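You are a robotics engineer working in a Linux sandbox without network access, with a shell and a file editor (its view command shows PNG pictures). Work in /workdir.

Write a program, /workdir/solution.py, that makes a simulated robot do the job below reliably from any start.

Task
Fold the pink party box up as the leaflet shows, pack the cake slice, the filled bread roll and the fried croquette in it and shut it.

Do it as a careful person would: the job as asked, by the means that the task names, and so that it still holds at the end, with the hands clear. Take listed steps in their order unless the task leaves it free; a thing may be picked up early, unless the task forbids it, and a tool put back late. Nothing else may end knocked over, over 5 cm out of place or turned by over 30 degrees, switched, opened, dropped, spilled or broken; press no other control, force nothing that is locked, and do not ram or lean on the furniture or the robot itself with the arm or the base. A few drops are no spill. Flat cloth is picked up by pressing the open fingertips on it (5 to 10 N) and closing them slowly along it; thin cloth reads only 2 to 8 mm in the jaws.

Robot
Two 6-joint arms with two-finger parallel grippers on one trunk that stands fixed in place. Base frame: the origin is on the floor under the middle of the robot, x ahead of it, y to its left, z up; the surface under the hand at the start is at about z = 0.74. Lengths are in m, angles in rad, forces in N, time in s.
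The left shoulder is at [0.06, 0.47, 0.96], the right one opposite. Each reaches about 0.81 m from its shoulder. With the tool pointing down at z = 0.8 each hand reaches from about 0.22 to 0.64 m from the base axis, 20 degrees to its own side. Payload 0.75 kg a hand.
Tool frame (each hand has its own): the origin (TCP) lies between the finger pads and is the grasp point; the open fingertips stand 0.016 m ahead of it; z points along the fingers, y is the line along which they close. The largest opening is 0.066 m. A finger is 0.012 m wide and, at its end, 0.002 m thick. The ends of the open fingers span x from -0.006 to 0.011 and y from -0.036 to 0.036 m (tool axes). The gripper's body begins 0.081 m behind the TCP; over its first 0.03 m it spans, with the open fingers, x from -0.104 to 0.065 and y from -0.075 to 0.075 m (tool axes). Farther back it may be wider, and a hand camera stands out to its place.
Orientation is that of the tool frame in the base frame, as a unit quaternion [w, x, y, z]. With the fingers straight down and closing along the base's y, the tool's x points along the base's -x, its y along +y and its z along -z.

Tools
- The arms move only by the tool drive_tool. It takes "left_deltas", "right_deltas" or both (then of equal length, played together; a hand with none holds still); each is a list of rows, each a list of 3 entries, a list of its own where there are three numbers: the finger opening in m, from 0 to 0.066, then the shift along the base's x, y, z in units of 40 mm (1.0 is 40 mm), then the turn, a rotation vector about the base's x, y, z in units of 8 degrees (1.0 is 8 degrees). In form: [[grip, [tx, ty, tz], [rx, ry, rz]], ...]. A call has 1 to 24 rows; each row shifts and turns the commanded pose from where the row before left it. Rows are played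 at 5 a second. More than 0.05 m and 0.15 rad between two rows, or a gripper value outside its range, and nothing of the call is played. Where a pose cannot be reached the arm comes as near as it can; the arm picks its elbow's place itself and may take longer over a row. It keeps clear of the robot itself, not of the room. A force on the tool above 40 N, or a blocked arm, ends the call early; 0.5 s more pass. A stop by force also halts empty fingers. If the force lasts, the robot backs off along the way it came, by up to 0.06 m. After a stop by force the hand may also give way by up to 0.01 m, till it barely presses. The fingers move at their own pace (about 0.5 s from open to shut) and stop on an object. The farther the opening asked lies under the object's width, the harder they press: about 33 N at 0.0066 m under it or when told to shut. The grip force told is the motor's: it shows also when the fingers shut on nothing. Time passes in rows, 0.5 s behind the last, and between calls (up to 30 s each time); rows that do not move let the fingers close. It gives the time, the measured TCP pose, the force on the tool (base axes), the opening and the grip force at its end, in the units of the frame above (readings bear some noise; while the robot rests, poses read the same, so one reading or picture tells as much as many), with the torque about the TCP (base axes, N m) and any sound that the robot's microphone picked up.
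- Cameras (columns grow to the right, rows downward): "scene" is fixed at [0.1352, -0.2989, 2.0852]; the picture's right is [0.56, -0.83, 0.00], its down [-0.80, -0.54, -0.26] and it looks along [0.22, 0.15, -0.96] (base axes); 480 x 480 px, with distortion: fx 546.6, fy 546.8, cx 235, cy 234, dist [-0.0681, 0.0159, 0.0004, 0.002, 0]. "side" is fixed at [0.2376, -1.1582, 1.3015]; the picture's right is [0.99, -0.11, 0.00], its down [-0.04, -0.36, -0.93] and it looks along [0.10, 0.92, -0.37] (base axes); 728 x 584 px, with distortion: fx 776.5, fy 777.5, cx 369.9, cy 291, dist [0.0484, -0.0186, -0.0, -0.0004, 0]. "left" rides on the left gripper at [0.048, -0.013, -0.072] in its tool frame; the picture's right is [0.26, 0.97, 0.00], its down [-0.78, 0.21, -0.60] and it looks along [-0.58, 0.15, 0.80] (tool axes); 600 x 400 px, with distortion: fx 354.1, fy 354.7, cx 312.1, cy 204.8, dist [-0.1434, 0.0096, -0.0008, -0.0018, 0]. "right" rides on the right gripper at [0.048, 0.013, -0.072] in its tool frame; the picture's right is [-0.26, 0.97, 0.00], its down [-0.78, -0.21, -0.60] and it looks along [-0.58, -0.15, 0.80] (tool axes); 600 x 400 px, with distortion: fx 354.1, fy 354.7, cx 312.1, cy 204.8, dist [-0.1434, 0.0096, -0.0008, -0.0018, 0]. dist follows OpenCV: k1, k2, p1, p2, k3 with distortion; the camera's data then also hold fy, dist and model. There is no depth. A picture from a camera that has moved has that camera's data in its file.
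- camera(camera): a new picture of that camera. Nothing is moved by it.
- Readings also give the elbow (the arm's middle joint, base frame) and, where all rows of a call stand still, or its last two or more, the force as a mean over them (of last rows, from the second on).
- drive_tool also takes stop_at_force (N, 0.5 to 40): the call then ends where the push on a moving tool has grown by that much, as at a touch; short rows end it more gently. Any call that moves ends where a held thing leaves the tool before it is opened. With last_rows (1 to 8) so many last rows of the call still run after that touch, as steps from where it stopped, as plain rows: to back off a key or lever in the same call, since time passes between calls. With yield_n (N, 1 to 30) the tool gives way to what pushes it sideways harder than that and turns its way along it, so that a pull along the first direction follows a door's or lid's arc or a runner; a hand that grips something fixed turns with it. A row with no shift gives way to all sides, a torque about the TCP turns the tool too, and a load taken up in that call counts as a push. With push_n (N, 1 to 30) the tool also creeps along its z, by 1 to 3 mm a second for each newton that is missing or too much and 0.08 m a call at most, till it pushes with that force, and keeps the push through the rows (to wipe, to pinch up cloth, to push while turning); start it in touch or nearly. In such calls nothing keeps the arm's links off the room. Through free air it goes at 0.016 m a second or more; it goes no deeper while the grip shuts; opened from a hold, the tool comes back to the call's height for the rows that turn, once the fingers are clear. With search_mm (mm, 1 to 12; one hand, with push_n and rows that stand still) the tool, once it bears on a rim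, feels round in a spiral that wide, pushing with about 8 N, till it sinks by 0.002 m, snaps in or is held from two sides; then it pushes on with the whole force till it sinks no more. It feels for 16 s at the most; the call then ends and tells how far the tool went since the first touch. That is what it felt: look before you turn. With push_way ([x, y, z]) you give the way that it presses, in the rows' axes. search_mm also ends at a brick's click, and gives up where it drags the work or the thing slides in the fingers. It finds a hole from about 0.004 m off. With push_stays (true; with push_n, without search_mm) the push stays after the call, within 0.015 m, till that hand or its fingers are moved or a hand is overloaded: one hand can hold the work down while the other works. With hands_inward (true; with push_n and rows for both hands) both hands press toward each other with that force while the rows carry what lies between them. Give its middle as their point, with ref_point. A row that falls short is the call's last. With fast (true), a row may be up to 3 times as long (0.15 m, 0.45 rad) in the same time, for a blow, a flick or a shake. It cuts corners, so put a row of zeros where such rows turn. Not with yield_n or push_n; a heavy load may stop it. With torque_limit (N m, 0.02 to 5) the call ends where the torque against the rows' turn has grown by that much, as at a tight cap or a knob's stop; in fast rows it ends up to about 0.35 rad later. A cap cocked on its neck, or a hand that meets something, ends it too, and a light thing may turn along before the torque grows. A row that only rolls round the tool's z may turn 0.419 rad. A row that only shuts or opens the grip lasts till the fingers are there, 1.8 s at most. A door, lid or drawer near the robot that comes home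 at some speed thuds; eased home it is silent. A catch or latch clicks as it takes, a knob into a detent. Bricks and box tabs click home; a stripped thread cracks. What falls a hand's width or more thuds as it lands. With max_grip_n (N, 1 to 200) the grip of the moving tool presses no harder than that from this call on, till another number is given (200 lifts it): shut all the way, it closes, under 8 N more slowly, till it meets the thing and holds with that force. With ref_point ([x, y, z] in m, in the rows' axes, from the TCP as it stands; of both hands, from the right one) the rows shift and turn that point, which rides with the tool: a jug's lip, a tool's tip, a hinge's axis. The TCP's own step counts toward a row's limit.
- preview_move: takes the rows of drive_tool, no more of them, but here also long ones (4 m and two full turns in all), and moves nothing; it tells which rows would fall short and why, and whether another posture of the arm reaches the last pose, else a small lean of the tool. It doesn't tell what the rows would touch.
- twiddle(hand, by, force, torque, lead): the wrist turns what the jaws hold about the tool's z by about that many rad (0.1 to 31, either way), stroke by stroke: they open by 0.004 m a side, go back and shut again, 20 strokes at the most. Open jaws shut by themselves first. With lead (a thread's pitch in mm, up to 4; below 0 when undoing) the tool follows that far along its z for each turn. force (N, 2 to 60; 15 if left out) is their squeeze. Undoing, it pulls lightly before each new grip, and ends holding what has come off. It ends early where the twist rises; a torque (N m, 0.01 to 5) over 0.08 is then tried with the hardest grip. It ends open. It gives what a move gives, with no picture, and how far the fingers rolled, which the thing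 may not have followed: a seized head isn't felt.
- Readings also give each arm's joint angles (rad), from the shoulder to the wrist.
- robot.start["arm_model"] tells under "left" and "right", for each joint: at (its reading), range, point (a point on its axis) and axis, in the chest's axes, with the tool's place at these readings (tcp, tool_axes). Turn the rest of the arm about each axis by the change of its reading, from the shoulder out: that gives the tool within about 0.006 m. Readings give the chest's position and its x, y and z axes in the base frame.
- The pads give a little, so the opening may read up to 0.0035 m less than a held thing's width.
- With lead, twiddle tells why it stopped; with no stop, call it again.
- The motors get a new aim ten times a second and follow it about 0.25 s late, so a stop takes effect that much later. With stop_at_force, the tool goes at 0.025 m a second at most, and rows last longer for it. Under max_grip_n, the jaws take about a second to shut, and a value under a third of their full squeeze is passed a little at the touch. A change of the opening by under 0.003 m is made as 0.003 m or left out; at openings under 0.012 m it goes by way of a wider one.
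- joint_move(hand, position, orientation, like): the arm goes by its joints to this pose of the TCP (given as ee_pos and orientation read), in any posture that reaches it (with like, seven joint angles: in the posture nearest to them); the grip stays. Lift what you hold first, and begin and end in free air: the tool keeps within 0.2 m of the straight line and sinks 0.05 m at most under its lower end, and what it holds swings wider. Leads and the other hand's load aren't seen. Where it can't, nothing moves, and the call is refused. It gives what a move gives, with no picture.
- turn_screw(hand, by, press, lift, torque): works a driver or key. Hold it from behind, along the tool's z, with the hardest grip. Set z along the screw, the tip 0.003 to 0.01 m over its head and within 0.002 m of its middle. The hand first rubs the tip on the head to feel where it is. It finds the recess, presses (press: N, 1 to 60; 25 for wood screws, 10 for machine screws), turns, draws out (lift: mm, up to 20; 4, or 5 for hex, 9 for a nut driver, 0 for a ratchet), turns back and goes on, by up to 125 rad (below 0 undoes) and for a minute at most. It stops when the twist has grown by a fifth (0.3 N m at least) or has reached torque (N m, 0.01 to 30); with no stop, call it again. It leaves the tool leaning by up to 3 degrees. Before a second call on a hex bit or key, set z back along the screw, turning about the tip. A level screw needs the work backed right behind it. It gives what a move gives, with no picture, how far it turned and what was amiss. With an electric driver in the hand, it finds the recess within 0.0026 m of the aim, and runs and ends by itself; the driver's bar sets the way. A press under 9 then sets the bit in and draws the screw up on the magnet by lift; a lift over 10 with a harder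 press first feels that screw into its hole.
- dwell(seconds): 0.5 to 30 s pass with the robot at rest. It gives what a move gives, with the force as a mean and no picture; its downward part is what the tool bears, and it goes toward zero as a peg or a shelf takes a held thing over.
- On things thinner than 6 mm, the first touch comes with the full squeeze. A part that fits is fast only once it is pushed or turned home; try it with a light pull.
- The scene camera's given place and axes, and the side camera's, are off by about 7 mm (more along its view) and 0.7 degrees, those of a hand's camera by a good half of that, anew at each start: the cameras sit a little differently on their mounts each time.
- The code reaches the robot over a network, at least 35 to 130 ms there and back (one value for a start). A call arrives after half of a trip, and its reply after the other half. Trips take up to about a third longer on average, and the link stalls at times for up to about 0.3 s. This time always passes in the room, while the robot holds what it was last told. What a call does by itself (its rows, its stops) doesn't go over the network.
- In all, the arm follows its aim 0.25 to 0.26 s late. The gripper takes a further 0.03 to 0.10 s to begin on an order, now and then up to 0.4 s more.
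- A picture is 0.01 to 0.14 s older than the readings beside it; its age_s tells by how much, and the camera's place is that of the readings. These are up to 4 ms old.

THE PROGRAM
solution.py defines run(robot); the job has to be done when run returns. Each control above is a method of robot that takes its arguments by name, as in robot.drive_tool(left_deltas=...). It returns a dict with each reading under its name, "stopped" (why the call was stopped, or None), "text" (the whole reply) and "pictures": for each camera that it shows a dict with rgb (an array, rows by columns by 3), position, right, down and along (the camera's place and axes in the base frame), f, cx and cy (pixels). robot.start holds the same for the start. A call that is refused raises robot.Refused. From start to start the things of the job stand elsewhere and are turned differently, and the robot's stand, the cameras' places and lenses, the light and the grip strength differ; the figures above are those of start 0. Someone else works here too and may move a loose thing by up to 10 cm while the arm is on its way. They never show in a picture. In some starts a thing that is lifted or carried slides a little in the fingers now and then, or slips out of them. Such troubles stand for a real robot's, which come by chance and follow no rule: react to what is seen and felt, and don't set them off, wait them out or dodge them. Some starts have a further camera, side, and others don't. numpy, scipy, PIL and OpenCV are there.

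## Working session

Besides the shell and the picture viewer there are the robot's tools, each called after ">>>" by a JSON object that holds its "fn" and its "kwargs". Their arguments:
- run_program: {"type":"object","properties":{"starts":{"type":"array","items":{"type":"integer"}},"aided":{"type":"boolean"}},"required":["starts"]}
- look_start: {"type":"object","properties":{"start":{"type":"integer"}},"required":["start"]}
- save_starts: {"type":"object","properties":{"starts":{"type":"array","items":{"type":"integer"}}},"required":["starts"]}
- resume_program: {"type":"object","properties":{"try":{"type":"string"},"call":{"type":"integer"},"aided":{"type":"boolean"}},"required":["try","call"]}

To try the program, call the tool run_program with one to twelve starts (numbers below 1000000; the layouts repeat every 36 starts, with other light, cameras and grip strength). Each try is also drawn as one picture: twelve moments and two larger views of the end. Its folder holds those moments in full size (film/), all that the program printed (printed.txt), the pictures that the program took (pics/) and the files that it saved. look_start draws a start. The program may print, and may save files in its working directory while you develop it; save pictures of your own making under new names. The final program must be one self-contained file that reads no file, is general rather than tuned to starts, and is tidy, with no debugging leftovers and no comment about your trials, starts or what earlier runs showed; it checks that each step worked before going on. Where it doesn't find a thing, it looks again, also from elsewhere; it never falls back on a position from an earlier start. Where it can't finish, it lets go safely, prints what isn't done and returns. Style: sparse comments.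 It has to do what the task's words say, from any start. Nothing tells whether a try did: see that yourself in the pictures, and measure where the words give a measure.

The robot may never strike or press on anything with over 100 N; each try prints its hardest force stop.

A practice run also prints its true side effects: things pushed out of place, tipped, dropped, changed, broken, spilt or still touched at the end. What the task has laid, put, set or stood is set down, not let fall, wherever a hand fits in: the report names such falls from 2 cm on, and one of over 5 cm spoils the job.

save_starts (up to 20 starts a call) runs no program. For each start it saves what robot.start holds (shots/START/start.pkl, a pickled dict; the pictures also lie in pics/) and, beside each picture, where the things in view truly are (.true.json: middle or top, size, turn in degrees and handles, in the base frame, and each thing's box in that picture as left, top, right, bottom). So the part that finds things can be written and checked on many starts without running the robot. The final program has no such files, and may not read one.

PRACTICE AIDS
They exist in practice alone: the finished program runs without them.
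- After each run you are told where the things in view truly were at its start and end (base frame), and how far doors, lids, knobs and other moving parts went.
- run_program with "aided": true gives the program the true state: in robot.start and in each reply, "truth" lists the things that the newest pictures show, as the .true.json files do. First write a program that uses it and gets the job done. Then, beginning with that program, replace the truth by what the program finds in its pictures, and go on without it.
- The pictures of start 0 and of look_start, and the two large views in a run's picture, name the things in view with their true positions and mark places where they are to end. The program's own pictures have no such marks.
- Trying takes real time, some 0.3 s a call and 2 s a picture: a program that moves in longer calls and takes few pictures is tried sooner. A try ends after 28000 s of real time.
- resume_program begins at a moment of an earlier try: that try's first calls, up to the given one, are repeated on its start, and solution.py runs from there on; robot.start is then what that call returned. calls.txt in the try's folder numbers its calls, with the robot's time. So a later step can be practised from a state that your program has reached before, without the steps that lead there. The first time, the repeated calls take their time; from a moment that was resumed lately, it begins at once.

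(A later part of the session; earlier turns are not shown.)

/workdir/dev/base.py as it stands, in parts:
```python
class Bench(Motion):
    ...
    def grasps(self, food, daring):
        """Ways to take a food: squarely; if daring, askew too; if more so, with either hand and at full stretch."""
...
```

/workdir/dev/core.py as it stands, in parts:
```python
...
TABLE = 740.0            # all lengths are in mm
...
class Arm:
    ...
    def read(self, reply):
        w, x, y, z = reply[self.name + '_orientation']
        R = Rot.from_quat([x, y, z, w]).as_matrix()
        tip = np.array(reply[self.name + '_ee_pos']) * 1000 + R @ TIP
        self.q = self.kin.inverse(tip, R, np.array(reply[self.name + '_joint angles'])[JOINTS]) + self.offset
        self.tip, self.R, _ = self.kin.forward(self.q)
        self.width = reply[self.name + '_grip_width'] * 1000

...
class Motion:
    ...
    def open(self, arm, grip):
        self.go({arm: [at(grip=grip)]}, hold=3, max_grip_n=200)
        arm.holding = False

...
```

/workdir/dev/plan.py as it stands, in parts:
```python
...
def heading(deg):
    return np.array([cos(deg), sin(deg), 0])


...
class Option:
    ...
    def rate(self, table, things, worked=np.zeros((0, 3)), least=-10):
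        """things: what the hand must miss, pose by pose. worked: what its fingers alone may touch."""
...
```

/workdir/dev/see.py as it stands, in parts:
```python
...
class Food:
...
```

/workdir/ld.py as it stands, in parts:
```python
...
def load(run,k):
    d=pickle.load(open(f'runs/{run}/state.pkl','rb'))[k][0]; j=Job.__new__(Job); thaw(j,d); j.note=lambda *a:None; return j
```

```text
truly, at the end (base frame, m): pink party box middle [0.382, 0.003, 0.741], turned -1.0 degrees; cake slice middle [0.415, -0.008, 0.757], turned -1.0 degrees; pink party box inside top [0.383, 0.005, 0.743], turned -1.0 degrees; filled bread roll middle [0.34, 0.0, 0.757], turned -166.0 degrees; fried croquette middle [0.393, 0.042, 0.753], turned -179.0 degrees; pink party box wall top middle [0.381, -0.06, 0.799], turned to 92.7 degrees (shut 90.0, open 0.0); pink party box left front ear middle [0.329, -0.059, 0.77], turned to 89.6 degrees (shut 90.0, open 0.0); pink party box front wall middle [0.381, -0.063, 0.771], turned to 89.5 degrees (shut 90.0, open 0.0); pink party box inner wall middle [0.381, -0.056, 0.771], turned to 86.5 degrees (shut 90.0, open 0.0); pink party box lid flap middle [0.381, -0.052, 0.768], turned to 84.8 degrees (shut 90.0, open 0.0); pink party box left side middle [0.301, 0.005, 0.771], turned to 90.4 degrees (shut 90.0, open 0.0); pink party box left lid wing middle [0.306, 0.01, 0.775], turned to 91.9 degrees (shut 90.0, open 0.0); pink party box right front ear middle [0.433, -0.061, 0.77], turned to 89.6 degrees (shut 90.0, open 0.0); pink party box lid middle [0.383, 0.01, 0.796], turned to 95.0 degrees (shut 90.0, open 0.0); pink party box left back ear middle [0.332, 0.068, 0.77], turned to 89.8 degrees (shut 90.0, open 0.0); pink party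 box back wall middle [0.384, 0.071, 0.771], turned to 88.0 degrees (shut 90.0, open 0.0)
truly, parts that move: pink party box back wall turns from 90 (shut) to 0 (open) degrees: -0 at the start, -0.3 to 90.6 on the way, 88 at the end; pink party box right back ear turns from 90 (shut) to 0 (open) degrees: 0 at the start, -76.6 to 170.2 on the way, 89.5 at the end; pink party box inner wall turns from 90 (shut) to 0 (open) degrees: -0 at the start, -0 to 109.6 on the way, 86.5 at the end; pink party box left back ear turns from 90 (shut) to 0 (open) degrees: 0 at the start, -76.2 to 172 on the way, 89.8 at the end; pink party box right side turns from 90 (shut) to 0 (open) degrees: -0 at the start, -0 to 160.6 on the way, 90.7 at the end; pink party box lid turns from 90 (shut) to 0 (open) degrees: -0 at the start, -0.5 to 95.1 on the way, 95 at the end; pink party box left side turns from 90 (shut) to 0 (open) degrees: -0 at the start, -0 to 160.4 on the way, 90.4 at the end; pink party box wall top turns from 90 (shut) to 0 (open) degrees: -0 at the start, -0 to 97.3 on the way, 92.7 at the end

start 186: the program ran to its end; ended at 1118 s after 504 calls; force stops 0; side effects: none; picture: runs/128_start186/film.png
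truly, at the start (base frame, m): pink party box middle [0.425, 0.331, 0.741], turned -1.0 degrees; cake slice middle [0.605, -0.09, 0.754], turned -89.0 degrees; pink party box inside top [0.425, 0.332, 0.743], turned -1.0 degrees; filled bread roll middle [0.52, 0.044, 0.754], turned 4.0 degrees; fried croquette middle [0.521, -0.044, 0.75], turned 136.0 degrees; pink party box left front ear middle [0.313, 0.24, 0.741], turned to -0.0 degrees (shut 90.0, open 0.0); pink party box left side middle [0.314, 0.333, 0.741], turned to -0.0 degrees (shut 90.0, open 0.0); pink party box front wall middle [0.423, 0.235, 0.741], turned to -0.0 degrees (shut 90.0, open 0.0); pink party box wall top middle [0.422, 0.202, 0.741], turned to -0.0 degrees (shut 90.0, open 0.0); pink party box inner wall middle [0.422, 0.17, 0.741], turned to -0.0 degrees (shut 90.0, open 0.0); pink party box left back ear middle [0.316, 0.425, 0.741], turned to 0.0 degrees (shut 90.0, open 0.0); pink party box back wall middle [0.427, 0.426, 0.741], turned to -0.0 degrees (shut 90.0, open 0.0); pink party box right front ear middle [0.534, 0.236, 0.741], turned to -0.0 degrees (shut 90.0, open 0.0); pink party box right side middle [0.536, 0.328, 0.741], turned to -0.0 degrees (shut 90.0, open 0.0); pink party box right back ear middle [0.537, 0.421, 0.741], turned to 0.0 degrees (shut 90.0, open 0.0); pink party box left lid wing middle [0.33, 0.522, 0.741], turned to 0.0 degrees (shut 90.0, open 0.0)
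truly, at the end (base frame, m): pink party box middle [0.385, 0.006, 0.741], turned 0.0 degrees; cake slice middle [0.416, 0.005, 0.757], turned -179.0 degrees; pink party box inside top [0.385, 0.008, 0.743], turned 0.0 degrees; filled bread roll middle [0.346, 0.009, 0.757], turned 124.0 degrees; fried croquette middle [0.388, 0.05, 0.753], turned -179.0 degrees; pink party box wall top middle [0.385, -0.058, 0.799], turned to 92.5 degrees (shut 90.0, open 0.0); pink party box left front ear middle [0.333, -0.058, 0.77], turned to 89.6 degrees (shut 90.0, open 0.0); pink party box front wall middle [0.385, -0.061, 0.771], turned to 89.5 degrees (shut 90.0, open 0.0); pink party box inner wall middle [0.385, -0.054, 0.771], turned to 86.8 degrees (shut 90.0, open 0.0); pink party box lid flap middle [0.385, -0.049, 0.768], turned to 84.7 degrees (shut 90.0, open 0.0); pink party box left side middle [0.303, 0.005, 0.771], turned to 90.4 degrees (shut 90.0, open 0.0); pink party box left lid wing middle [0.308, 0.01, 0.775], turned to 91.3 degrees (shut 90.0, open 0.0); pink party box lid middle [0.384, 0.013, 0.796], turned to 95.0 degrees (shut 90.0, open 0.0); pink party box right front ear middle [0.437, -0.057, 0.77], turned to 89.6 degrees (shut 90.0, open 0.0); pink party box left back ear middle [0.332, 0.069, 0.77], turned to 89.5 degrees (shut 90.0, open 0.0); pink party box back wall middle [0.384, 0.074, 0.771], turned to 88.0 degrees (shut 90.0, open 0.0)
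truly, parts that move: pink party box left front ear turns from 90 (shut) to 0 (open) degrees: -0 at the start, -77.2 to 157.5 on the way, 89.6 at the end; pink party box left side turns from 90 (shut) to 0 (open) degrees: -0 at the start, -0 to 160.7 on the way, 90.4 at the end; pink party box front wall turns from 90 (shut) to 0 (open) degrees: -0 at the start, -0 to 90.6 on the way, 89.5 at the end; pink party box wall top turns from 90 (shut) to 0 (open) degrees: -0 at the start, -0 to 97.2 on the way, 92.5 at the end; pink party box inner wall turns from 90 (shut) to 0 (open) degrees: -0 at the start, -0 to 112.1 on the way, 86.8 at the end; pink party box left back ear turns from 90 (shut) to 0 (open) degrees: 0 at the start, -77.1 to 169.7 on the way, 89.5 at the end; pink party box back wall turns from 90 (shut) to 0 (open) degrees: -0 at the start, -0.8 to 90.5 on the way, 88 at the end; pink party box right front ear turns from 90 (shut) to 0 (open) degrees: -0 at the start, -76.9 to 155 on the way, 89.6 at the end
trying again: a finger has come down on the croquette

start 187: the program ran to its end; ended at 1183 s after 534 calls; force stops 0; side effects: none; picture: runs/128_start187/film.png
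truly, at the start (base frame, m): pink party box middle [0.395, 0.075, 0.741], turned -41.0 degrees; cake slice middle [0.608, -0.082, 0.754], turned 167.0 degrees; pink party box inside top [0.396, 0.076, 0.743], turned -41.0 degrees; filled bread roll middle [0.376, -0.224, 0.754], turned 155.0 degrees; fried croquette middle [0.498, -0.189, 0.75], turned -14.0 degrees; pink party box left side middle [0.311, 0.147, 0.741], turned to -0.0 degrees (shut 90.0, open 0.0); pink party box left front ear middle [0.251, 0.077, 0.741], turned to -0.0 degrees (shut 90.0, open 0.0); pink party box front wall middle [0.333, 0.002, 0.741], turned to -0.0 degrees (shut 90.0, open 0.0); pink party box left back ear middle [0.372, 0.217, 0.741], turned to 0.0 degrees (shut 90.0, open 0.0); pink party box back wall middle [0.458, 0.147, 0.741], turned to -0.0 degrees (shut 90.0, open 0.0); pink party box wall top middle [0.311, -0.022, 0.741], turned to -0.0 degrees (shut 90.0, open 0.0); pink party box right front ear middle [0.418, -0.068, 0.741], turned to -0.0 degrees (shut 90.0, open 0.0); pink party box inner wall middle [0.291, -0.047, 0.741], turned to -0.0 degrees (shut 90.0, open 0.0); pink party box right side middle [0.479, 0.002, 0.741], turned to -0.0 degrees (shut 90.0, open 0.0); pink party box right back ear middle [0.539, 0.072, 0.741], turned to 0.0 degrees (shut 90.0, open 0.0); pink party box left lid wing middle [0.445, 0.282, 0.741], turned to 0.0 degrees (shut 90.0, open 0.0)
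truly, at the end (base frame, m): pink party box middle [0.382, 0.007, 0.741], turned -1.0 degrees; cake slice middle [0.407, -0.002, 0.757], turned 179.0 degrees; pink party box inside top [0.382, 0.009, 0.743], turned -1.0 degrees; filled bread roll middle [0.339, 0.007, 0.757], turned 163.0 degrees; fried croquette middle [0.387, 0.046, 0.753], turned 0.0 degrees; pink party box wall top middle [0.38, -0.056, 0.8], turned to 89.3 degrees (shut 90.0, open 0.0); pink party box left front ear middle [0.328, -0.055, 0.771], turned to 89.6 degrees (shut 90.0, open 0.0); pink party box front wall middle [0.38, -0.059, 0.771], turned to 89.5 degrees (shut 90.0, open 0.0); pink party box inner wall middle [0.38, -0.052, 0.771], turned to 90.0 degrees (shut 90.0, open 0.0); pink party box lid flap middle [0.381, -0.048, 0.768], turned to 84.8 degrees (shut 90.0, open 0.0); pink party box left side middle [0.3, 0.009, 0.771], turned to 89.9 degrees (shut 90.0, open 0.0); pink party box left lid wing middle [0.307, 0.014, 0.775], turned to 94.7 degrees (shut 90.0, open 0.0); pink party box right front ear middle [0.432, -0.057, 0.77], turned to 89.6 degrees (shut 90.0, open 0.0); pink party box lid middle [0.382, 0.014, 0.796], turned to 95.0 degrees (shut 90.0, open 0.0); pink party box left back ear middle [0.331, 0.072, 0.771], turned to 89.5 degrees (shut 90.0, open 0.0); pink party box back wall middle [0.383, 0.075, 0.771], turned to 88.0 degrees (shut 90.0, open 0.0)
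truly, parts that move: pink party box left side turns from 90 (shut) to 0 (open) degrees: -0 at the start, -0 to 161.3 on the way, 89.9 at the end; pink party box left front ear turns from 90 (shut) to 0 (open) degrees: -0 at the start, -78.9 to 155.5 on the way, 89.6 at the end; pink party box front wall turns from 90 (shut) to 0 (open) degrees: -0 at the start, -0 to 90.5 on the way, 89.5 at the end; pink party box left back ear turns from 90 (shut) to 0 (open) degrees: 0 at the start, -78.8 to 169.5 on the way, 89.5 at the end; pink party box back wall turns from 90 (shut) to 0 (open) degrees: -0 at the start, -0.5 to 90.6 on the way, 88 at the end; pink party box wall top turns from 90 (shut) to 0 (open) degrees: -0 at the start, -0 to 96 on the way, 89.3 at the end; pink party box right front ear turns from 90 (shut) to 0 (open) degrees: -0 at the start, -78.2 to 154.5 on the way, 89.6 at the end; pink party box inner wall turns from 90 (shut) to 0 (open) degrees: -0 at the start, -0 to 112.4 on the way, 90 at the end

start 188: the program ran to its end; ended at 1154 s after 517 calls; force stops 0; side effects: none; picture: runs/128_start188/film.png
truly, at the start (base frame, m): pink party box middle [0.377, 0.191, 0.741], turned -33.0 degrees; cake slice middle [0.581, -0.144, 0.754], turned 110.0 degrees; pink party box inside top [0.378, 0.193, 0.743], turned -33.0 degrees; filled bread roll middle [0.367, -0.286, 0.754], turned -119.0 degrees; fried croquette middle [0.469, -0.195, 0.75], turned -98.0 degrees; pink party box front wall middle [0.325, 0.111, 0.741], turned to -0.0 degrees (shut 90.0, open 0.0); pink party box back wall middle [0.429, 0.272, 0.741], turned to -0.0 degrees (shut 90.0, open 0.0); pink party box left side middle [0.284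, 0.251, 0.741], turned to -0.0 degrees (shut 90.0, open 0.0); pink party box right side middle [0.47, 0.131, 0.741], turned to -0.0 degrees (shut 90.0, open 0.0); pink party box wall top middle [0.307, 0.084, 0.741], turned to -0.0 degrees (shut 90.0, open 0.0); pink party box left front ear middle [0.234, 0.174, 0.741], turned to -0.0 degrees (shut 90.0, open 0.0); pink party box left back ear middle [0.335, 0.329, 0.741], turned to 0.0 degrees (shut 90.0, open 0.0); pink party box right front ear middle [0.419, 0.053, 0.741], turned to -0.0 degrees (shut 90.0, open 0.0); pink party box right back ear middle [0.52, 0.209, 0.741], turned to 0.0 degrees (shut 90.0, open 0.0); pink party box inner wall middle [0.29, 0.057, 0.741], turned to -0.0 degrees (shut 90.0, open 0.0); pink party box lid middle [0.478, 0.348, 0.741], turned to -0.0 degrees (shut 90.0, open 0.0)
truly, at the end (base frame, m): pink party box middle [0.382, 0.006, 0.741], turned 0.0 degrees; cake slice middle [0.412, -0.001, 0.757], turned 0.0 degrees; pink party box inside top [0.382, 0.007, 0.743], turned 0.0 degrees; filled bread roll middle [0.341, 0.003, 0.757], turned -118.0 degrees; fried croquette middle [0.387, 0.045, 0.753], turned -179.0 degrees; pink party box wall top middle [0.382, -0.058, 0.799], turned to 93.2 degrees (shut 90.0, open 0.0); pink party box left front ear middle [0.33, -0.058, 0.77], turned to 89.6 degrees (shut 90.0, open 0.0); pink party box front wall middle [0.382, -0.061, 0.771], turned to 89.5 degrees (shut 90.0, open 0.0); pink party box inner wall middle [0.382, -0.054, 0.77], turned to 86.1 degrees (shut 90.0, open 0.0); pink party box lid flap middle [0.382, -0.049, 0.768], turned to 84.8 degrees (shut 90.0, open 0.0); pink party box left side middle [0.3,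 0.006, 0.771], turned to 90.2 degrees (shut 90.0, open 0.0); pink party box left lid wing middle [0.305, 0.011, 0.775], turned to 90.4 degrees (shut 90.0, open 0.0); pink party box right front ear middle [0.434, -0.058, 0.77], turned to 89.6 degrees (shut 90.0, open 0.0); pink party box lid middle [0.382, 0.013, 0.796], turned to 95.0 degrees (shut 90.0, open 0.0); pink party box left back ear middle [0.33, 0.069, 0.77], turned to 89.6 degrees (shut 90.0, open 0.0); pink party box back wall middle [0.382, 0.073, 0.771], turned to 88.0 degrees (shut 90.0, open 0.0)
truly, parts that move: pink party box front wall turns from 90 (shut) to 0 (open) degrees: -0 at the start, -0 to 90.5 on the way, 89.5 at the end; pink party box back wall turns from 90 (shut) to 0 (open) degrees: -0 at the start, -0.9 to 90.6 on the way, 88 at the end; pink party box left side turns from 90 (shut) to 0 (open) degrees: -0 at the start, -0 to 161.1 on the way, 90.2 at the end; pink party box right side turns from 90 (shut) to 0 (open) degrees: -0 at the start, -0 to 160.9 on the way, 90.5 at the end; pink party box wall top turns from 90 (shut) to 0 (open) degrees: -0 at the start, -0 to 96.6 on the way, 93.2 at the end; pink party box left front ear turns from 90 (shut) to 0 (open) degrees: -0 at the start, -78.5 to 158 on the way, 89.6 at the end; pink party box left back ear turns from 90 (shut) to 0 (open) degrees: 0 at the start, -78.4 to 168.8 on the way, 89.6 at the end; pink party box right front ear turns from 90 (shut) to 0 (open) degrees: -0 at the start, -77.6 to 151.8 on the way, 89.6 at the end
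trying again: the croquette is not where it should be
trying again: the cake slice has moved

start 189: the program ran to its end; ended at 1103 s after 489 calls; force stops 0; side effects: none; picture: runs/128_start189/film.png
truly, at the start (base frame, m): pink party box middle [0.465, 0.232, 0.741], turned 18.0 degrees; cake slice middle [0.613, -0.191, 0.754], turned 37.0 degrees; pink party box inside top [0.464, 0.234, 0.743], turned 18.0 degrees; filled bread roll middle [0.304, -0.179, 0.754], turned -117.0 degrees; fried croquette middle [0.613, -0.079, 0.75], turned 140.0 degrees; pink party box left side middle [0.36, 0.198, 0.741], turned to -0.0 degrees (shut 90.0, open 0.0); pink party box left back ear middle [0.331, 0.286, 0.741], turned to 0.0 degrees (shut 90.0, open 0.0); pink party box left front ear middle [0.388, 0.11, 0.741], turned to -0.0 degrees (shut 90.0, open 0.0); pink party box back wall middle [0.436, 0.323, 0.741], turned to -0.0 degrees (shut 90.0, open 0.0); pink party box front wall middle [0.494, 0.141, 0.741], turned to -0.0 degrees (shut 90.0, open 0.0); pink party box left lid wing middle [0.313, 0.382, 0.741], turned to 0.0 degrees (shut 90.0, open 0.0); pink party box wall top middle [0.504, 0.11, 0.741], turned to -0.0 degrees (shut 90.0, open 0.0); pink party box lid middle [0.408, 0.409, 0.741], turned to -0.0 degrees (shut 90.0, open 0.0); pink party box inner wall middle [0.514, 0.08, 0.741], turned to -0.0 degrees (shut 90.0, open 0.0); pink party box right side middle [0.57, 0.266, 0.741], turned to -0.0 degrees (shut 90.0, open 0.0); pink party box right back ear middle [0.542, 0.354, 0.741], turned to 0.0 degrees (shut 90.0, open 0.0)
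truly, at the end (base frame, m): pink party box middle [0.384, 0.008, 0.741], turned -1.0 degrees; cake slice middle [0.414, -0.001, 0.757], turned -1.0 degrees; pink party box inside top [0.384, 0.01, 0.743], turned -1.0 degrees; filled bread roll middle [0.344, 0.006, 0.757], turned -111.0 degrees; fried croquette middle [0.388, 0.047, 0.753], turned -180.0 degrees; pink party box wall top middle [0.384, -0.056, 0.799], turned to 92.8 degrees (shut 90.0, open 0.0); pink party box left front ear middle [0.332, -0.055, 0.77], turned to 89.6 degrees (shut 90.0, open 0.0); pink party box front wall middle [0.384, -0.059, 0.771], turned to 89.5 degrees (shut 90.0, open 0.0); pink party box inner wall middle [0.384, -0.052, 0.771], turned to 86.4 degrees (shut 90.0, open 0.0); pink party box lid flap middle [0.384, -0.047, 0.768], turned to 84.7 degrees (shut 90.0, open 0.0); pink party box left side middle [0.303, 0.009, 0.771], turned to 90.0 degrees (shut 90.0, open 0.0); pink party box left lid wing middle [0.308, 0.014, 0.775], turned to 92.0 degrees (shut 90.0, open 0.0); pink party box right front ear middle [0.435, -0.056, 0.77], turned to 89.6 degrees (shut 90.0, open 0.0); pink party box lid middle [0.385, 0.015, 0.796], turned to 95.0 degrees (shut 90.0, open 0.0); pink party box left back ear middle [0.333, 0.072, 0.77], turned to 89.5 degrees (shut 90.0, open 0.0); pink party box back wall middle [0.385, 0.075, 0.771], turned to 88.0 degrees (shut 90.0, open 0.0)
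truly, parts that move: pink party box left side turns from 90 (shut) to 0 (open) degrees: -0 at the start, -0 to 160.8 on the way, 90 at the end; pink party box left back ear turns from 90 (shut) to 0 (open) degrees: 0 at the start, -77.6 to 170 on the way, 89.5 at the end; pink party box left front ear turns from 90 (shut) to 0 (open) degrees: -0 at the start, -77.6 to 157.5 on the way, 89.6 at the end; pink party box back wall turns from 90 (shut) to 0 (open) degrees: -0 at the start, -0.5 to 90.6 on the way, 88 at the end; pink party box front wall turns from 90 (shut) to 0 (open) degrees: -0 at the start, -0 to 90.6 on the way, 89.5 at the end; pink party box left lid wing turns from 90 (shut) to 0 (open) degrees: 0 at the start, 0 to 172 on the way, 92 at the end; pink party box wall top turns from 90 (shut) to 0 (open) degrees: -0 at the start, -0 to 97.3 on the way, 92.8 at the end; pink party box lid turns from 90 (shut) to 0 (open) degrees: -0 at the start, -0.4 to 95.1 on the way, 95 at the end

start 190: the program ran to its end; ended at 1100 s after 506 calls; force stops 0; side effects: none; picture: runs/128_start190/film.png
truly, at the start (base frame, m): pink party box middle [0.509, 0.271, 0.741], turned -26.0 degrees; cake slice middle [0.323, -0.122, 0.754], turned -94.0 degrees; pink party box inside top [0.51, 0.272, 0.743], turned -26.0 degrees; filled bread roll middle [0.503, -0.162, 0.754], turned -5.0 degrees; fried croquette middle [0.549, -0.072, 0.75], turned 54.0 degrees; pink party box left side middle [0.41, 0.32, 0.741], turned to -0.0 degrees (shut 90.0, open 0.0); pink party box left back ear middle [0.451, 0.403, 0.741], turned to 0.0 degrees (shut 90.0, open 0.0); pink party box left front ear middle [0.369, 0.237, 0.741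], turned to -0.0 degrees (shut 90.0, open 0.0); pink party box back wall middle [0.552, 0.356, 0.741], turned to -0.0 degrees (shut 90.0, open 0.0); pink party box front wall middle [0.466, 0.185, 0.741], turned to -0.0 degrees (shut 90.0, open 0.0); pink party box wall top middle [0.452, 0.156, 0.741], turned to -0.0 degrees (shut 90.0, open 0.0); pink party box left lid wing middle [0.505, 0.484, 0.741], turned to 0.0 degrees (shut 90.0, open 0.0); pink party box inner wall middle [0.438, 0.127, 0.741], turned to -0.0 degrees (shut 90.0, open 0.0); pink party box right side middle [0.608, 0.221, 0.741], turned to -0.0 degrees (shut 90.0, open 0.0); pink party box lid middle [0.592, 0.437, 0.741], turned to -0.0 degrees (shut 90.0, open 0.0); pink party box right back ear middle [0.649, 0.304, 0.741], turned to 0.0 degrees (shut 90.0, open 0.0)
truly, at the end (base frame, m): pink party box middle [0.384, 0.002, 0.741], turned -2.0 degrees; cake slice middle [0.414, -0.002, 0.757], turned 179.0 degrees; pink party box inside top [0.384, 0.004, 0.743], turned -2.0 degrees; filled bread roll middle [0.342, 0.003, 0.757], turned -11.0 degrees; fried croquette middle [0.388, 0.044, 0.753], turned 179.0 degrees; pink party box wall top middle [0.382, -0.062, 0.799], turned to 92.8 degrees (shut 90.0, open 0.0); pink party box left front ear middle [0.33, -0.06, 0.77], turned to 89.6 degrees (shut 90.0, open 0.0); pink party box front wall middle [0.382, -0.065, 0.771], turned to 89.5 degrees (shut 90.0, open 0.0); pink party box inner wall middle [0.382, -0.058, 0.771], turned to 86.5 degrees (shut 90.0, open 0.0); pink party box lid flap middle [0.382, -0.053, 0.768], turned to 84.8 degrees (shut 90.0, open 0.0); pink party box left side middle [0.303, 0.004, 0.771], turned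 to 90.4 degrees (shut 90.0, open 0.0); pink party box left lid wing middle [0.307, 0.009, 0.775], turned to 90.7 degrees (shut 90.0, open 0.0); pink party box right front ear middle [0.434, -0.063, 0.77], turned to 89.6 degrees (shut 90.0, open 0.0); pink party box lid middle [0.384, 0.009, 0.796], turned to 95.0 degrees (shut 90.0, open 0.0); pink party box left back ear middle [0.334, 0.067, 0.77], turned to 89.5 degrees (shut 90.0, open 0.0); pink party box back wall middle [0.386, 0.07, 0.771], turned to 88.0 degrees (shut 90.0, open 0.0)
truly, parts that move: pink party box left side turns from 90 (shut) to 0 (open) degrees: -0 at the start, -0 to 161 on the way, 90.4 at the end; pink party box left back ear turns from 90 (shut) to 0 (open) degrees: 0 at the start, -78.1 to 165.1 on the way, 89.5 at the end; pink party box left front ear turns from 90 (shut) to 0 (open) degrees: -0 at the start, -78.1 to 157.9 on the way, 89.6 at the end; pink party box back wall turns from 90 (shut) to 0 (open) degrees: -0 at the start, -0.6 to 90.5 on the way, 88 at the end; pink party box front wall turns from 90 (shut) to 0 (open) degrees: -0 at the start, -0 to 90.6 on the way, 89.5 at the end; pink party box wall top turns from 90 (shut) to 0 (open) degrees: -0 at the start, -0 to 96.6 on the way, 92.8 at the end; pink party box left lid wing turns from 90 (shut) to 0 (open) degrees: 0 at the start, 0 to 172 on the way, 90.7 at the end; pink party box inner wall turns from 90 (shut) to 0 (open) degrees: -0 at the start, -0 to 111.1 on the way, 86.5 at the end
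trying again: the bread roll is not where it should be

start 191: the program ran to its end; ended at 1240 s after 523 calls; force stops 0; side effects: none; picture: runs/128_start191/film.png
truly, at the start (base frame, m): pink party box middle [0.364, 0.063, 0.741], turned 30.0 degrees; cake slice middle [0.473, -0.237, 0.754], turned -56.0 degrees; pink party box inside top [0.363, 0.064, 0.743], turned 30.0 degrees; filled bread roll middle [0.383, -0.184, 0.754], turned -20.0 degrees; fried croquette middle [0.287, -0.167, 0.75], turned 98.0 degrees; pink party box left back ear middle [0.222, 0.088, 0.741], turned to 0.0 degrees (shut 90.0, open 0.0); pink party box left side middle [0.268, 0.008, 0.741], turned to -0.0 degrees (shut 90.0, open 0.0); pink party box back wall middle [0.316, 0.146, 0.741], turned to -0.0 degrees (shut 90.0, open 0.0); pink party box left lid wing middle [0.184, 0.178, 0.741], turned to 0.0 degrees (shut 90.0, open 0.0); pink party box lid middle [0.271, 0.225, 0.741], turned to -0.0 degrees (shut 90.0, open 0.0); pink party box left front ear middle [0.314, -0.072, 0.741], turned to -0.0 degrees (shut 90.0, open 0.0); pink party box front wall middle [0.411, -0.02, 0.741], turned to -0.0 degrees (shut 90.0, open 0.0); pink party box right back ear middle [0.414, 0.198, 0.741], turned to 0.0 degrees (shut 90.0, open 0.0); pink party box right side middle [0.46, 0.118, 0.741], turned to -0.0 degrees (shut 90.0, open 0.0); pink party box wall top middle [0.427, -0.048, 0.741], turned to -0.0 degrees (shut 90.0, open 0.0); pink party box right lid wing middle [0.355, 0.276, 0.741], turned to 0.0 degrees (shut 90.0, open 0.0)
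truly, at the end (base frame, m): pink party box middle [0.385, 0.0, 0.741], turned -1.0 degrees; cake slice middle [0.414, -0.01, 0.757], turned -1.0 degrees; pink party box inside top [0.385, 0.002, 0.743], turned -1.0 degrees; filled bread roll middle [0.344, 0.0, 0.757], turned -16.0 degrees; fried croquette middle [0.388, 0.039, 0.753], turned -1.0 degrees; pink party box wall top middle [0.383, -0.063, 0.8], turned to 88.8 degrees (shut 90.0, open 0.0); pink party box left front ear middle [0.332, -0.062, 0.77], turned to 89.6 degrees (shut 90.0, open 0.0); pink party box front wall middle [0.383, -0.066, 0.771], turned to 89.5 degrees (shut 90.0, open 0.0); pink party box inner wall middle [0.384, -0.059, 0.771], turned to 90.5 degrees (shut 90.0, open 0.0); pink party box lid flap middle [0.384, -0.055, 0.768], turned to 84.8 degrees (shut 90.0, open 0.0); pink party box left side middle [0.303, 0.002, 0.771], turned to 90.4 degrees (shut 90.0, open 0.0); pink party box left lid wing middle [0.308, 0.007, 0.775], turned to 91.3 degrees (shut 90.0, open 0.0); pink party box right front ear middle [0.435, -0.064, 0.77], turned to 89.6 degrees (shut 90.0, open 0.0); pink party box lid middle [0.385, 0.007, 0.796], turned to 95.0 degrees (shut 90.0, open 0.0); pink party box left back ear middle [0.334, 0.065, 0.77], turned to 89.8 degrees (shut 90.0, open 0.0); pink party box back wall middle [0.386, 0.068, 0.771], turned to 88.0 degrees (shut 90.0, open 0.0)
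truly, parts that move: pink party box left back ear turns from 90 (shut) to 0 (open) degrees: 0 at the start, -77.9 to 167.6 on the way, 89.8 at the end; pink party box left side turns from 90 (shut) to 0 (open) degrees: -0 at the start, -0 to 161 on the way, 90.4 at the end; pink party box back wall turns from 90 (shut) to 0 (open) degrees: -0 at the start, -0.5 to 90.5 on the way, 88 at the end; pink party box left lid wing turns from 90 (shut) to 0 (open) degrees: 0 at the start, 0 to 172 on the way, 91.3 at the end; pink party box lid turns from 90 (shut) to 0 (open) degrees: -0 at the start, -0.3 to 95 on the way, 95 at the end; pink party box left front ear turns from 90 (shut) to 0 (open) degrees: -0 at the start, -78 to 156.1 on the way, 89.6 at the end; pink party box front wall turns from 90 (shut) to 0 (open) degrees: -0 at the start, -0.1 to 90.6 on the way, 89.5 at the end; pink party box right back ear turns from 90 (shut) to 0 (open) degrees: 0 at the start, -75.2 to 169.5 on the way, 89.5 at the end
```

View /workdir/runs/128_start186/film.png

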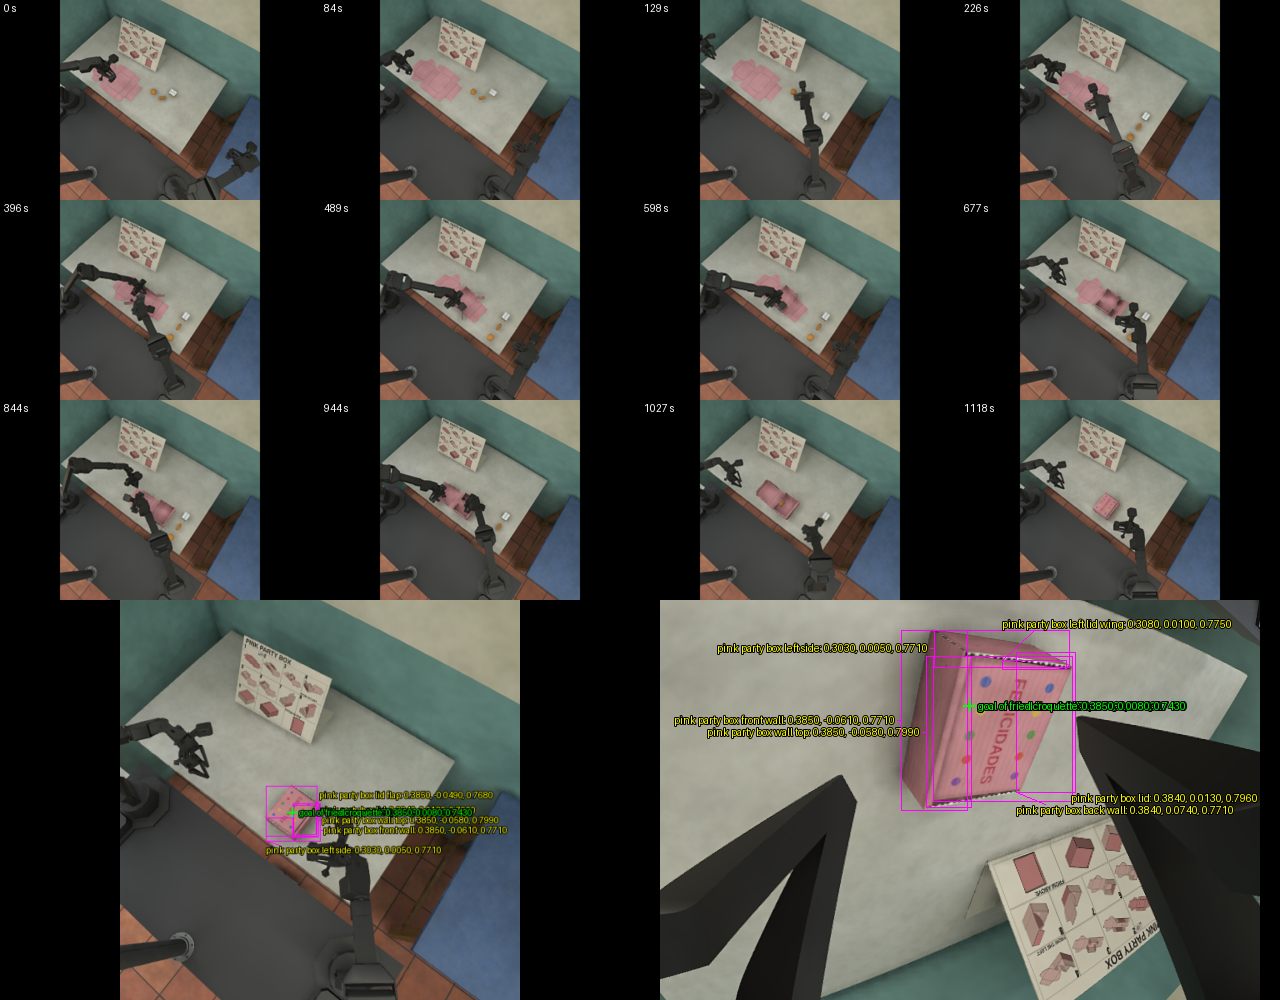

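```bash
cd /workdir; cat mont.py; ls runs/128_start186; sed -n 28,95p runs/128_start186/calls.txt | awk '{printf "%s:%s:%s ", $1,$2,substr($4,1,3)}'; echo; ls runs/128_start186/pics | grep png | head -70 | tr '\n' ' '
```

```text
import sys,glob,cv2,numpy as np,os
# usage: mont.py run cols scale name[:x0,y0,x1,y1] ...
run=sorted(glob.glob('runs/*'))[-1] if sys.argv[1]=='last' else (glob.glob(f'runs/{sys.argv[1]}_*') or glob.glob(f'runs/{sys.argv[1]}'))[0]
if os.path.exists("v/a.png"): os.remove("v/a.png")
cols=int(sys.argv[2]); W=int(sys.argv[3]); ims=[]
for a in sys.argv[4:]:
    n,_,c=a.partition(':')
    for f in sorted(glob.glob(f'{run}/pics/{n}.png') or glob.glob(f'{run}/{n}.png')):
        im=cv2.imread(f)
        if c: x0,y0,x1,y1=map(int,c.split(',')); im=im[y0:y1,x0:x1]
        im=cv2.resize(im,(W,int(W*im.shape[0]/im.shape[1])),interpolation=cv2.INTER_CUBIC if W>im.shape[1] else cv2.INTER_AREA)
        cv2.putText(im,os.path.basename(f)[:-4],(4,16),0,0.55,(0,255,255),2); ims.append(im)
rows=[]
for i in range(0,len(ims),cols):
    r=ims[i:i+cols]; H=max(x.shape[0] for x in r)
    r=[np.pad(x,((0,H-x.shape[0]),(0,0),(0,0))) for x in r]+[np.zeros((H,W,3),np.uint8)]*(cols-len(r))
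    rows.append(np.hstack(r))
cv2.imwrite('v/a.png',np.vstack(rows))
calls.txt
film
film.png
pics
printed.txt
solution.py
28:78.0:cam 29:83.5:dri 30:83.7:cam 31:83.8:cam 32:88.3:dri 33:88.5:cam 34:93.2:dri 35:97.0:dri 36:100.9:dri 37:101.0:cam 38:102.5:dri 39:102.6:cam 40:103.8:dri 41:104.9:dri 42:107.9:dri 43:111.5:dri 44:112.6:dri 45:114.0:dri 46:115.6:dri 47:117.5:dri 48:117.6:cam 49:121.8:dri 50:125.4:dri 51:125.5:cam 52:127.2:dri 53:127.3:cam 54:128.7:dri 55:130.3:dri 56:133.8:dri 57:136.8:dri 58:136.9:cam 59:137.1:cam 60:137.2:cam 61:141.3:dri 62:144.9:dri 63:145.1:cam 64:149.2:dri 65:152.6:dri 66:152.8:cam 67:154.2:dri 68:154.3:cam 69:155.8:dri 70:156.6:dri 71:159.7:dri 72:163.5:dri 73:164.5:dri 74:166.0:dri 75:167.4:dri 76:169.2:dri 77:169.3:cam 78:174.0:dri 79:178.3:dri 80:182.5:dri 81:182.6:cam 82:184.1:dri 83:184.2:cam 84:185.4:dri 85:186.5:dri 86:189.7:dri 87:195.0:dri 88:196.0:dri 89:197.4:dri 90:199.1:dri 91:200.9:dri 92:201.0:cam 93:207.6:dri 94:207.8:cam 95:209.1:dri 
000_left.png 000_right.png 000_scene.png 000_side.png 002_scene.png 006_scene.png 007_left.png 008_right.png 012_left.png 017_left.png 022_left.png 025_left.png 030_left.png 033_left.png 037_left.png 040_scene.png 041_right.png 043_scene.png 048_right.png 051_right.png 062_right.png 066_right.png 068_right.png 075_scene.png 076_left.png 077_right.png 081_scene.png 084_right.png 087_right.png 097_right.png 102_right.png 105_right.png 115_right.png 118_left.png 127_scene.png 128_left.png 129_right.png 131_scene.png 132_left.png 133_right.png 135_right.png 139_right.png 141_right.png 145_left.png 146_right.png 150_left.png 163_scene.png 164_left.png 165_right.png 169_left.png 179_scene.png 180_left.png 181_right.png 184_right.png 185_left.png 190_right.png 191_scene.png 203_scene.png 204_left.png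 205_right.png 207_left.png 208_right.png 212_left.png 219_scene.png 220_left.png 221_right.png 223_left.png 224_right.png 225_scene.png 229_left.png 
```

```bash
cd /workdir && python3 mont.py 128_start186 3 420 043_scene 066_right 068_right 077_right 084_right 087_right
```

```text
(no output)
```

View /workdir/v/a.png

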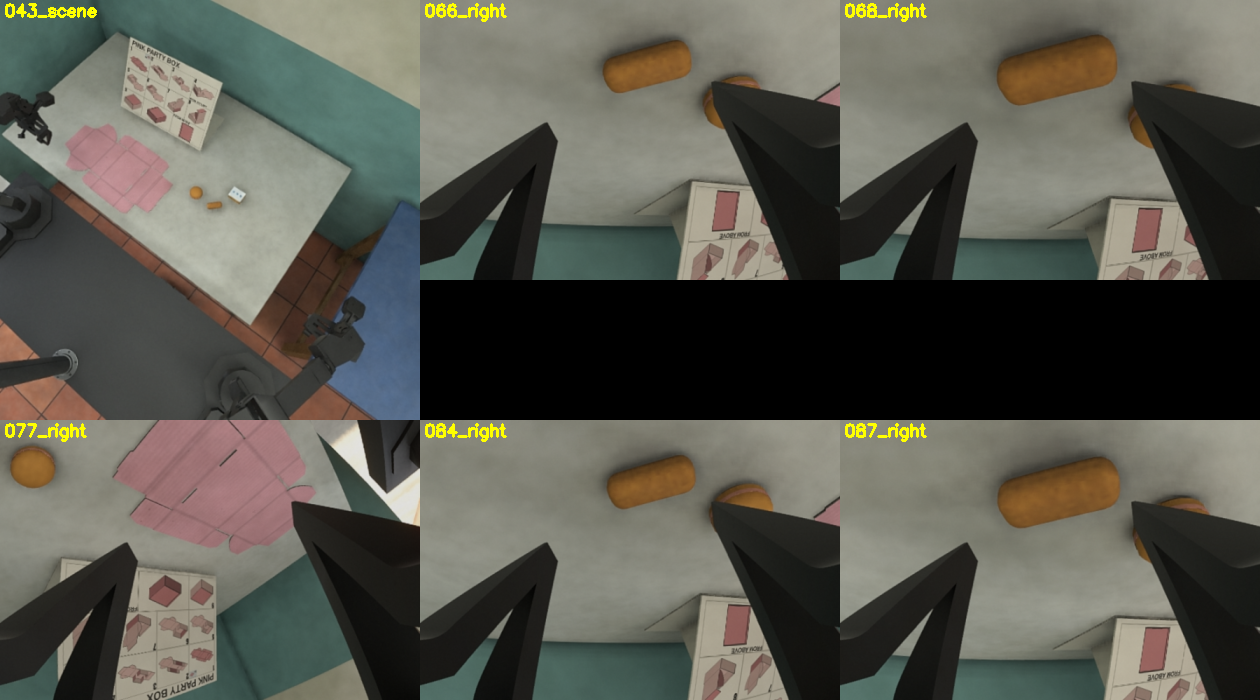

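```bash
cd /workdir && ls -d runs/*_start6 runs/*_start114 runs/*_start150 runs/*_start42 2>/dev/null; for d in runs/*_start6 runs/*_start114 runs/*_start150; do echo $d $(ls $d/state.pkl 2>/dev/null) "$(grep -h -i 'finger\|not held' $d/printed.txt)"; done; cat st.py ld.py; grep -l "finger has come down" runs/*/printed.txt; grep -l "not held well" runs/*/printed.txt
```

```text
runs/073_start6
runs/092_start114
runs/093_start114
runs/109_start150
runs/110_start150
runs/111_start150
runs/113_start150
runs/114_start150
runs/073_start6 runs/073_start6/state.pkl 
runs/092_start114 runs/092_start114/state.pkl 
runs/093_start114 runs/093_start114/state.pkl 
runs/109_start150 
runs/110_start150 runs/110_start150/state.pkl 1 trying again: a finger has come down on the croquette
runs/111_start150 runs/111_start150/state.pkl 
runs/113_start150 runs/113_start150/state.pkl 
runs/114_start150 runs/114_start150/state.pkl 
# attempts per step
import sys,glob,re
for pat in sys.argv[1:]:
  for d in sorted(glob.glob(f'runs/{pat}_start*')):
    try: L=open(d+'/log.txt').read().split('\n')
    except OSError: continue
    step=-1; n={}; dr={}; tr={}
    for l in L:
        if l.startswith('==='): step=int(l.split()[2])
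        elif l.startswith('plan') and step not in (14,15,16) or l.startswith('carry'): n[step]=n.get(step,0)+1
        elif l.startswith('drag'): dr[step]=dr.get(step,0)+1
        elif l.startswith('trying'): tr[step]=tr.get(step,0)+1
    print(d[5:],'DONE' if any(l.startswith('DONE') for l in L) else 'fail','tries',{k:v for k,v in n.items() if v>1},'drags',sum(dr.values()),{k:v for k,v in dr.items() if v>2},'troubles',tr)
import sys,pickle
STATE=None;LAST=99;FILM=[]
for n in ('core','model','see','plan','base','job','dbg'): exec(open(f'dev/{n}.py').read())
def load(run,k):
    d=pickle.load(open(f'runs/{run}/state.pkl','rb'))[k][0]; j=Job.__new__(Job); thaw(j,d); j.note=lambda *a:None; return j
runs/110_start150/printed.txt
runs/128_start186/printed.txt
runs/063_start0/printed.txt
runs/063_start2/printed.txt
runs/063_start4/printed.txt
runs/065_start20/printed.txt
runs/071_start3/printed.txt
runs/072_start3/printed.txt
runs/072_start7/printed.txt
runs/075_start11/printed.txt
runs/093_start115/printed.txt
runs/123_start154/printed.txt
```

```bash
cd /workdir && for r in 073_start6 092_start114 110_start150 114_start150; do echo == $r; sed -n '/=== step 1 /,/=== step 2 /p' runs/$r/log.txt | grep -v "^  #\|inspect\|leaves" | cut -c1-150; done; grep -h "^carry" runs/*/log.txt | awk '{for(i=1;i<=NF;i++) if($i ~ /^c=/){split($i,a,"="); print int(a[2]/5)*5}}' | sort -n | uniq -c
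```

```text
== 073_start6
=== step 1 clear the table from call 32 cpu 4
grasp cake [604. -88.] err [-1.4  2.3] 1 t0
carry [ 500. -280.] m=11 r:11(j7) c=13 z=[0.6 0. ] b=[-0.8 -0. ] 0
carried cake [ 503. -275.] err [-0.4 -1.2] 1 t0 in box axes [  91.2 -600.2]
grasp croq [516. -46.] err [-5.1 -1.7] 0 t0
carry [ 400. -280.] m=19 r:19(j7) c=19 z=[0.3 0.3] b=[0.6 0.7] 0
carried croq [ 403. -289.] err [ -2.2 -12.5] 1 t0 in box axes [  -8.1 -616.7]
grasp brea [524.  48.] err [3.6 3.8] -4 t0
carry [ 300. -280.] m=8 r:8(j7) c=7 z=[0.3 0.6] b=[-0.4 -0.7] 0
carried brea [ 311. -279.] err [-0.5 -0.3] 56 t0 in box axes [ -99.7 -610.5]
=== step 2 fold up a side from call 69 cpu 7
== 092_start114
=== step 1 clear the table from call 34 cpu 4
grasp cake [604. -93.] err [-0.6 -3. ] 0 t0
carry [ 500. -280.] m=12 r:12(j7) c=13 z=[0.6 0. ] b=[-0.8 -0. ] 0
close cake [ 635. -142.] err [-1.   3.4] 4 t0 shift [ 30.5 -48.5] z [0.7 0. ]
trying again: the cake slice has moved
table 238.0 -416.0 foods cake [ 640. -161.] err [-1.6 -7.2] -0 t0 croq [521. -49.] err [ 0.1 -5.2] -1 t0 brea [522.  38.] err [ 1.9 -5.5] -4 t0
grasp cake [ 639. -156.] err [-2.5 -1.8] 0 t0
carry [ 500. -280.] m=18 r:18(j7) c=15 z=[0.6 0. ] b=[-0.8 -0. ] 0
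close cake [ 638. -153.] err [-4.2  0.8] 1 t0 shift [-1.7  2.6] z [0.6 0. ]
carried cake [ 499. -276.] err [-1.   2.2] 0 t0 in box axes [  89.6 -600. ]
grasp croq [517. -43.] err [-4.4  0.6] -0 t0
carry [ 400. -280.] m=19 r:19(j7) c=19 z=[0.3 0.3] b=[0.6 0.7] 0
close croq [517. -43.] err [-4.  1.] -1 t0 shift [0.4 0.4] z [0.3 0.3]
carried croq [ 398. -290.] err [-5.1 -9. ] 0 t0 in box axes [ -10.9 -617.8]
grasp brea [519.  43.] err [-1.  -0.5] -4 t0
carry [ 300. -280.] m=11 r:11(j7) c=7 z=[0.3 0.6] b=[-0.4 -0.7] 0
close brea [521.  45.] err [0.6 1.2] -4 t0 shift [1.6 1.7] z [0.3 0.6]
carried brea [ 305. -278.] err [ 0.7 -1.2] 56 t0 in box axes [-104.5 -609.3]
=== step 2 fold up a side from call 90 cpu 9
== 110_start150
=== step 1 clear the table from call 32 cpu 4
grasp cake [601. -93.] err [-4.3 -3.3] 0 t0
carry [ 500. -280.] m=17 r:17(j7) c=19 z=[0.3 0.6] b=[-0.3 -0.7] 0
close cake [599. -92.] err [-5.6 -1.7] -0 t0 shift [-1.3  1.6] z [0.3 0.6]
carried cake [ 499. -277.] err [-4.4 -8.5] 0 t0 in box axes [  81.2 -608.9]
grasp croq [518. -38.] err [ 4.5 -1.1] 1 t0
carry [ 400. -280.] m=19 r:19(j7) c=29 z=[0.3 0.3] b=[0.6 0.7] 0
close croq [478.   2.] err [-1.9  0.4] -3 t0 shift [-40.4  40.5] z [0.3 0.3]
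trying again: the croquette has moved
table 242.0 -400.0 foods cake [ 505. -265.] err [1.9 4.1] -1 t0 brea [524.  45.] err [4.1 0.9] -4 t0 croq [483.   4.] err [3.1 2. ] -0 t0
grasp croq [483.   6.] err [2.6 3.7] 1 t0
carry [ 420. -280.] m=20 r:20(j7) c=29 z=[0.3 0.3] b=[0.6 0.7] 0
close croq [483.   6.] err [2.7 3.5] 0 t0 shift [ 0.1 -0.1] z [0.3 0.3]
trying again: a finger has come down on the croquette
table 242.0 -400.0 foods cake [ 504. -265.] err [1.3 3.6] -2 t0 brea [524.  44.] err [3.9 0.5] -4 t0 croq [488.   9.] err [3.6 2.2] 0 t0
grasp croq [488.  11.] err [3.9 4.2] 0 t0
carry [ 420. -280.] m=16 r:16(j7) c=29 z=[0.3 0.3] b=[0.7 0.6] 0
close croq [489.  11.] err [4.8 4.2] 0 t0 shift [0.9 0.1] z [0.3 0.3]
carried croq [ 420. -293.] err [-3.1 -5.6] 1 t0 in box axes [   4.  -624.9]
grasp brea [518.  48.] err [-1.8  3.5] -4 t0
carry [ 320. -280.] m=10 r:10(j7) c=7 z=[0.3 0.6] b=[-0.4 -0.7] 0
close brea [518.  48.] err [-2.5  4.5] -4 t0 shift [-0.7  1. ] z [0.3 0.6]
carried brea [ 328. -279.] err [ 0.2 -6.2] 58 t0 in box axes [ -88.  -613.7]
DONE at call 104
== 114_start150
=== step 1 clear the table from call 32 cpu 4
>>> base [ 5.7  3.8  3.3 -0.  -0.   0.3] [ 4.4 -0.9  2.9  0.2 -0.2 -0.4]
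#37 !! stopped in row 9 (left hand): the force on the tool changed by as much as was asked; the commanded pose now lies on the row's line, as far alon
stopped in row 9 (left hand): the force on the tool changed by as much as was asked; the commanded pose now lies on the row's line, as far along as th
table 242.0 -400.0 foods cake [607. -86.] err [2.1 3.9] -1 t0 brea [524.  45.] err [4.2 0.6] -4 t0 croq [524. -43.] err [3.1 1.3] -1 t0
>>> 0 [ 0.5  2.8  2.   0.1 -0.1 -0.1] [ 0.8 -1.6  4.4  0.1  0.1 -0. ]
#53 !! stopped in row 10 (right hand): the force on the tool changed by as much as was asked; the commanded pose now lies on the row's line, as far al
stopped in row 10 (right hand): the force on the tool changed by as much as was asked; the commanded pose now lies on the row's line, as far along as 
table 242.0 -400.0 foods cake [607. -87.] err [2.2 2.5] -1 t0 brea [524.  45.] err [4.2 0.5] -4 t0 croq [524. -43.] err [3.1 1.1] -1 t0
>>> 1 [ 0.1  4.   2.7 -0.2  0.1 -0. ] [ 0.6 -3.2  4.3 -0.2 -0.1  0.2]
#69 !! stopped in row 9 (left hand): the force on the tool changed by as much as was asked; the commanded pose now lies on the row's line, as far alon
stopped in row 9 (left hand): the force on the tool changed by as much as was asked; the commanded pose now lies on the row's line, as far along as th
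table 242.0 -400.0 foods cake [607. -87.] err [2.  2.6] -0 t0 brea [524.  44.] err [4.  0.2] -4 t0 croq [524. -43.] err [2.8 1.1] -1 t0
>>> 2 [ 1.   2.6  2.2  0.  -0.   0.1] [ 2.8 -1.6  3.9  0.2  0.1  0.3]
#84 !! stopped in row 9 (right hand): the force on the tool changed by as much as was asked; the commanded pose now lies on the row's line, as far alo
stopped in row 9 (right hand): the force on the tool changed by as much as was asked; the commanded pose now lies on the row's line, as far along as t
table 242.0 -400.0 foods cake [607. -88.] err [1.6 2.1] 0 t0 brea [524.  44.] err [ 4.  -0.2] -4 t0 croq [524. -43.] err [2.7 1. ] -1 t0
>>> 3 [ 1.8  3.8  2.5 -0.2 -0.3  0.3] [ 1.  -4.3  3.9  0.2 -0.2  0.1]
    425 0
     69 5
     20 10
      6 15
      8 20
      4 25
      1 30
```

```bash
cd /workdir && cat > g1.py <<'E'
exec(open('ld.py').read())
j=load('110_start150',1)
del j.seen['cake slice']
def show(c,yaw):
    f=Food('croquette',np.r_[c,TABLE],heading(yaw)); j.seen['croquette']=(f,j.box)
    things=j.things(j.box,['croquette'])
    for daring in (1,2):
        best={}
        for o in j.grasps(f,daring):
            o.rate(j.table,[things],least=-10)
            k=(o.arm.name,o.width)
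            if o.margin>-np.inf and (k not in best or o.merit>best[k].merit): best[k]=o
        print(c,yaw,daring,*[f"{k}: m={o.margin:.0f}({o.why}) c={o.cost:.0f} z={o.R[:2,2].round(1)} merit={o.merit:.0f}" for k,o in best.items()],sep='\n    ')
show((521,-44),136); show((483,5),136)
E
python3 g1.py
```

```text
(521, -44)
    136
    1
    ('right', 30): m=7(j7) c=12 z=[ 0.5 -0.1] merit=-9
    ('right', 58): m=24(j7) c=28 z=[0.3 0.3] merit=-10
(521, -44)
    136
    2
    ('left', 24): m=10(j7) c=8 z=[ 0.6 -0.4] merit=2
    ('left', 30): m=11(j7) c=16 z=[ 0.3 -0.6] merit=-5
    ('right', 30): m=19(j7) c=14 z=[0.4 0.1] merit=4
    ('right', 58): m=24(j7) c=28 z=[0.3 0.3] merit=-10
    ('right', 24): m=2(j7) c=3 z=[0.1 0.1] merit=-10
(483, 5)
    136
    1
    ('right', 30): m=1(j7) c=13 z=[-0.2  0.6] merit=-20
    ('right', 58): m=20(j7) c=28 z=[0.3 0.3] merit=-10
(483, 5)
    136
    2
    ('left', 24): m=7(things) c=6 z=[ 0.4 -0.2] merit=-2
    ('left', 30): m=14(j7) c=15 z=[0.6 0. ] merit=-1
    ('left', 58): m=0(j7) c=27 z=[ 0.1 -0.1] merit=-37
    ('right', 30): m=12(things) c=14 z=[0.  0.4] merit=-2
    ('right', 58): m=20(j7) c=28 z=[0.3 0.3] merit=-10
    ('right', 24): m=-7(j7) c=3 z=[0.1 0.1] merit=-26
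```

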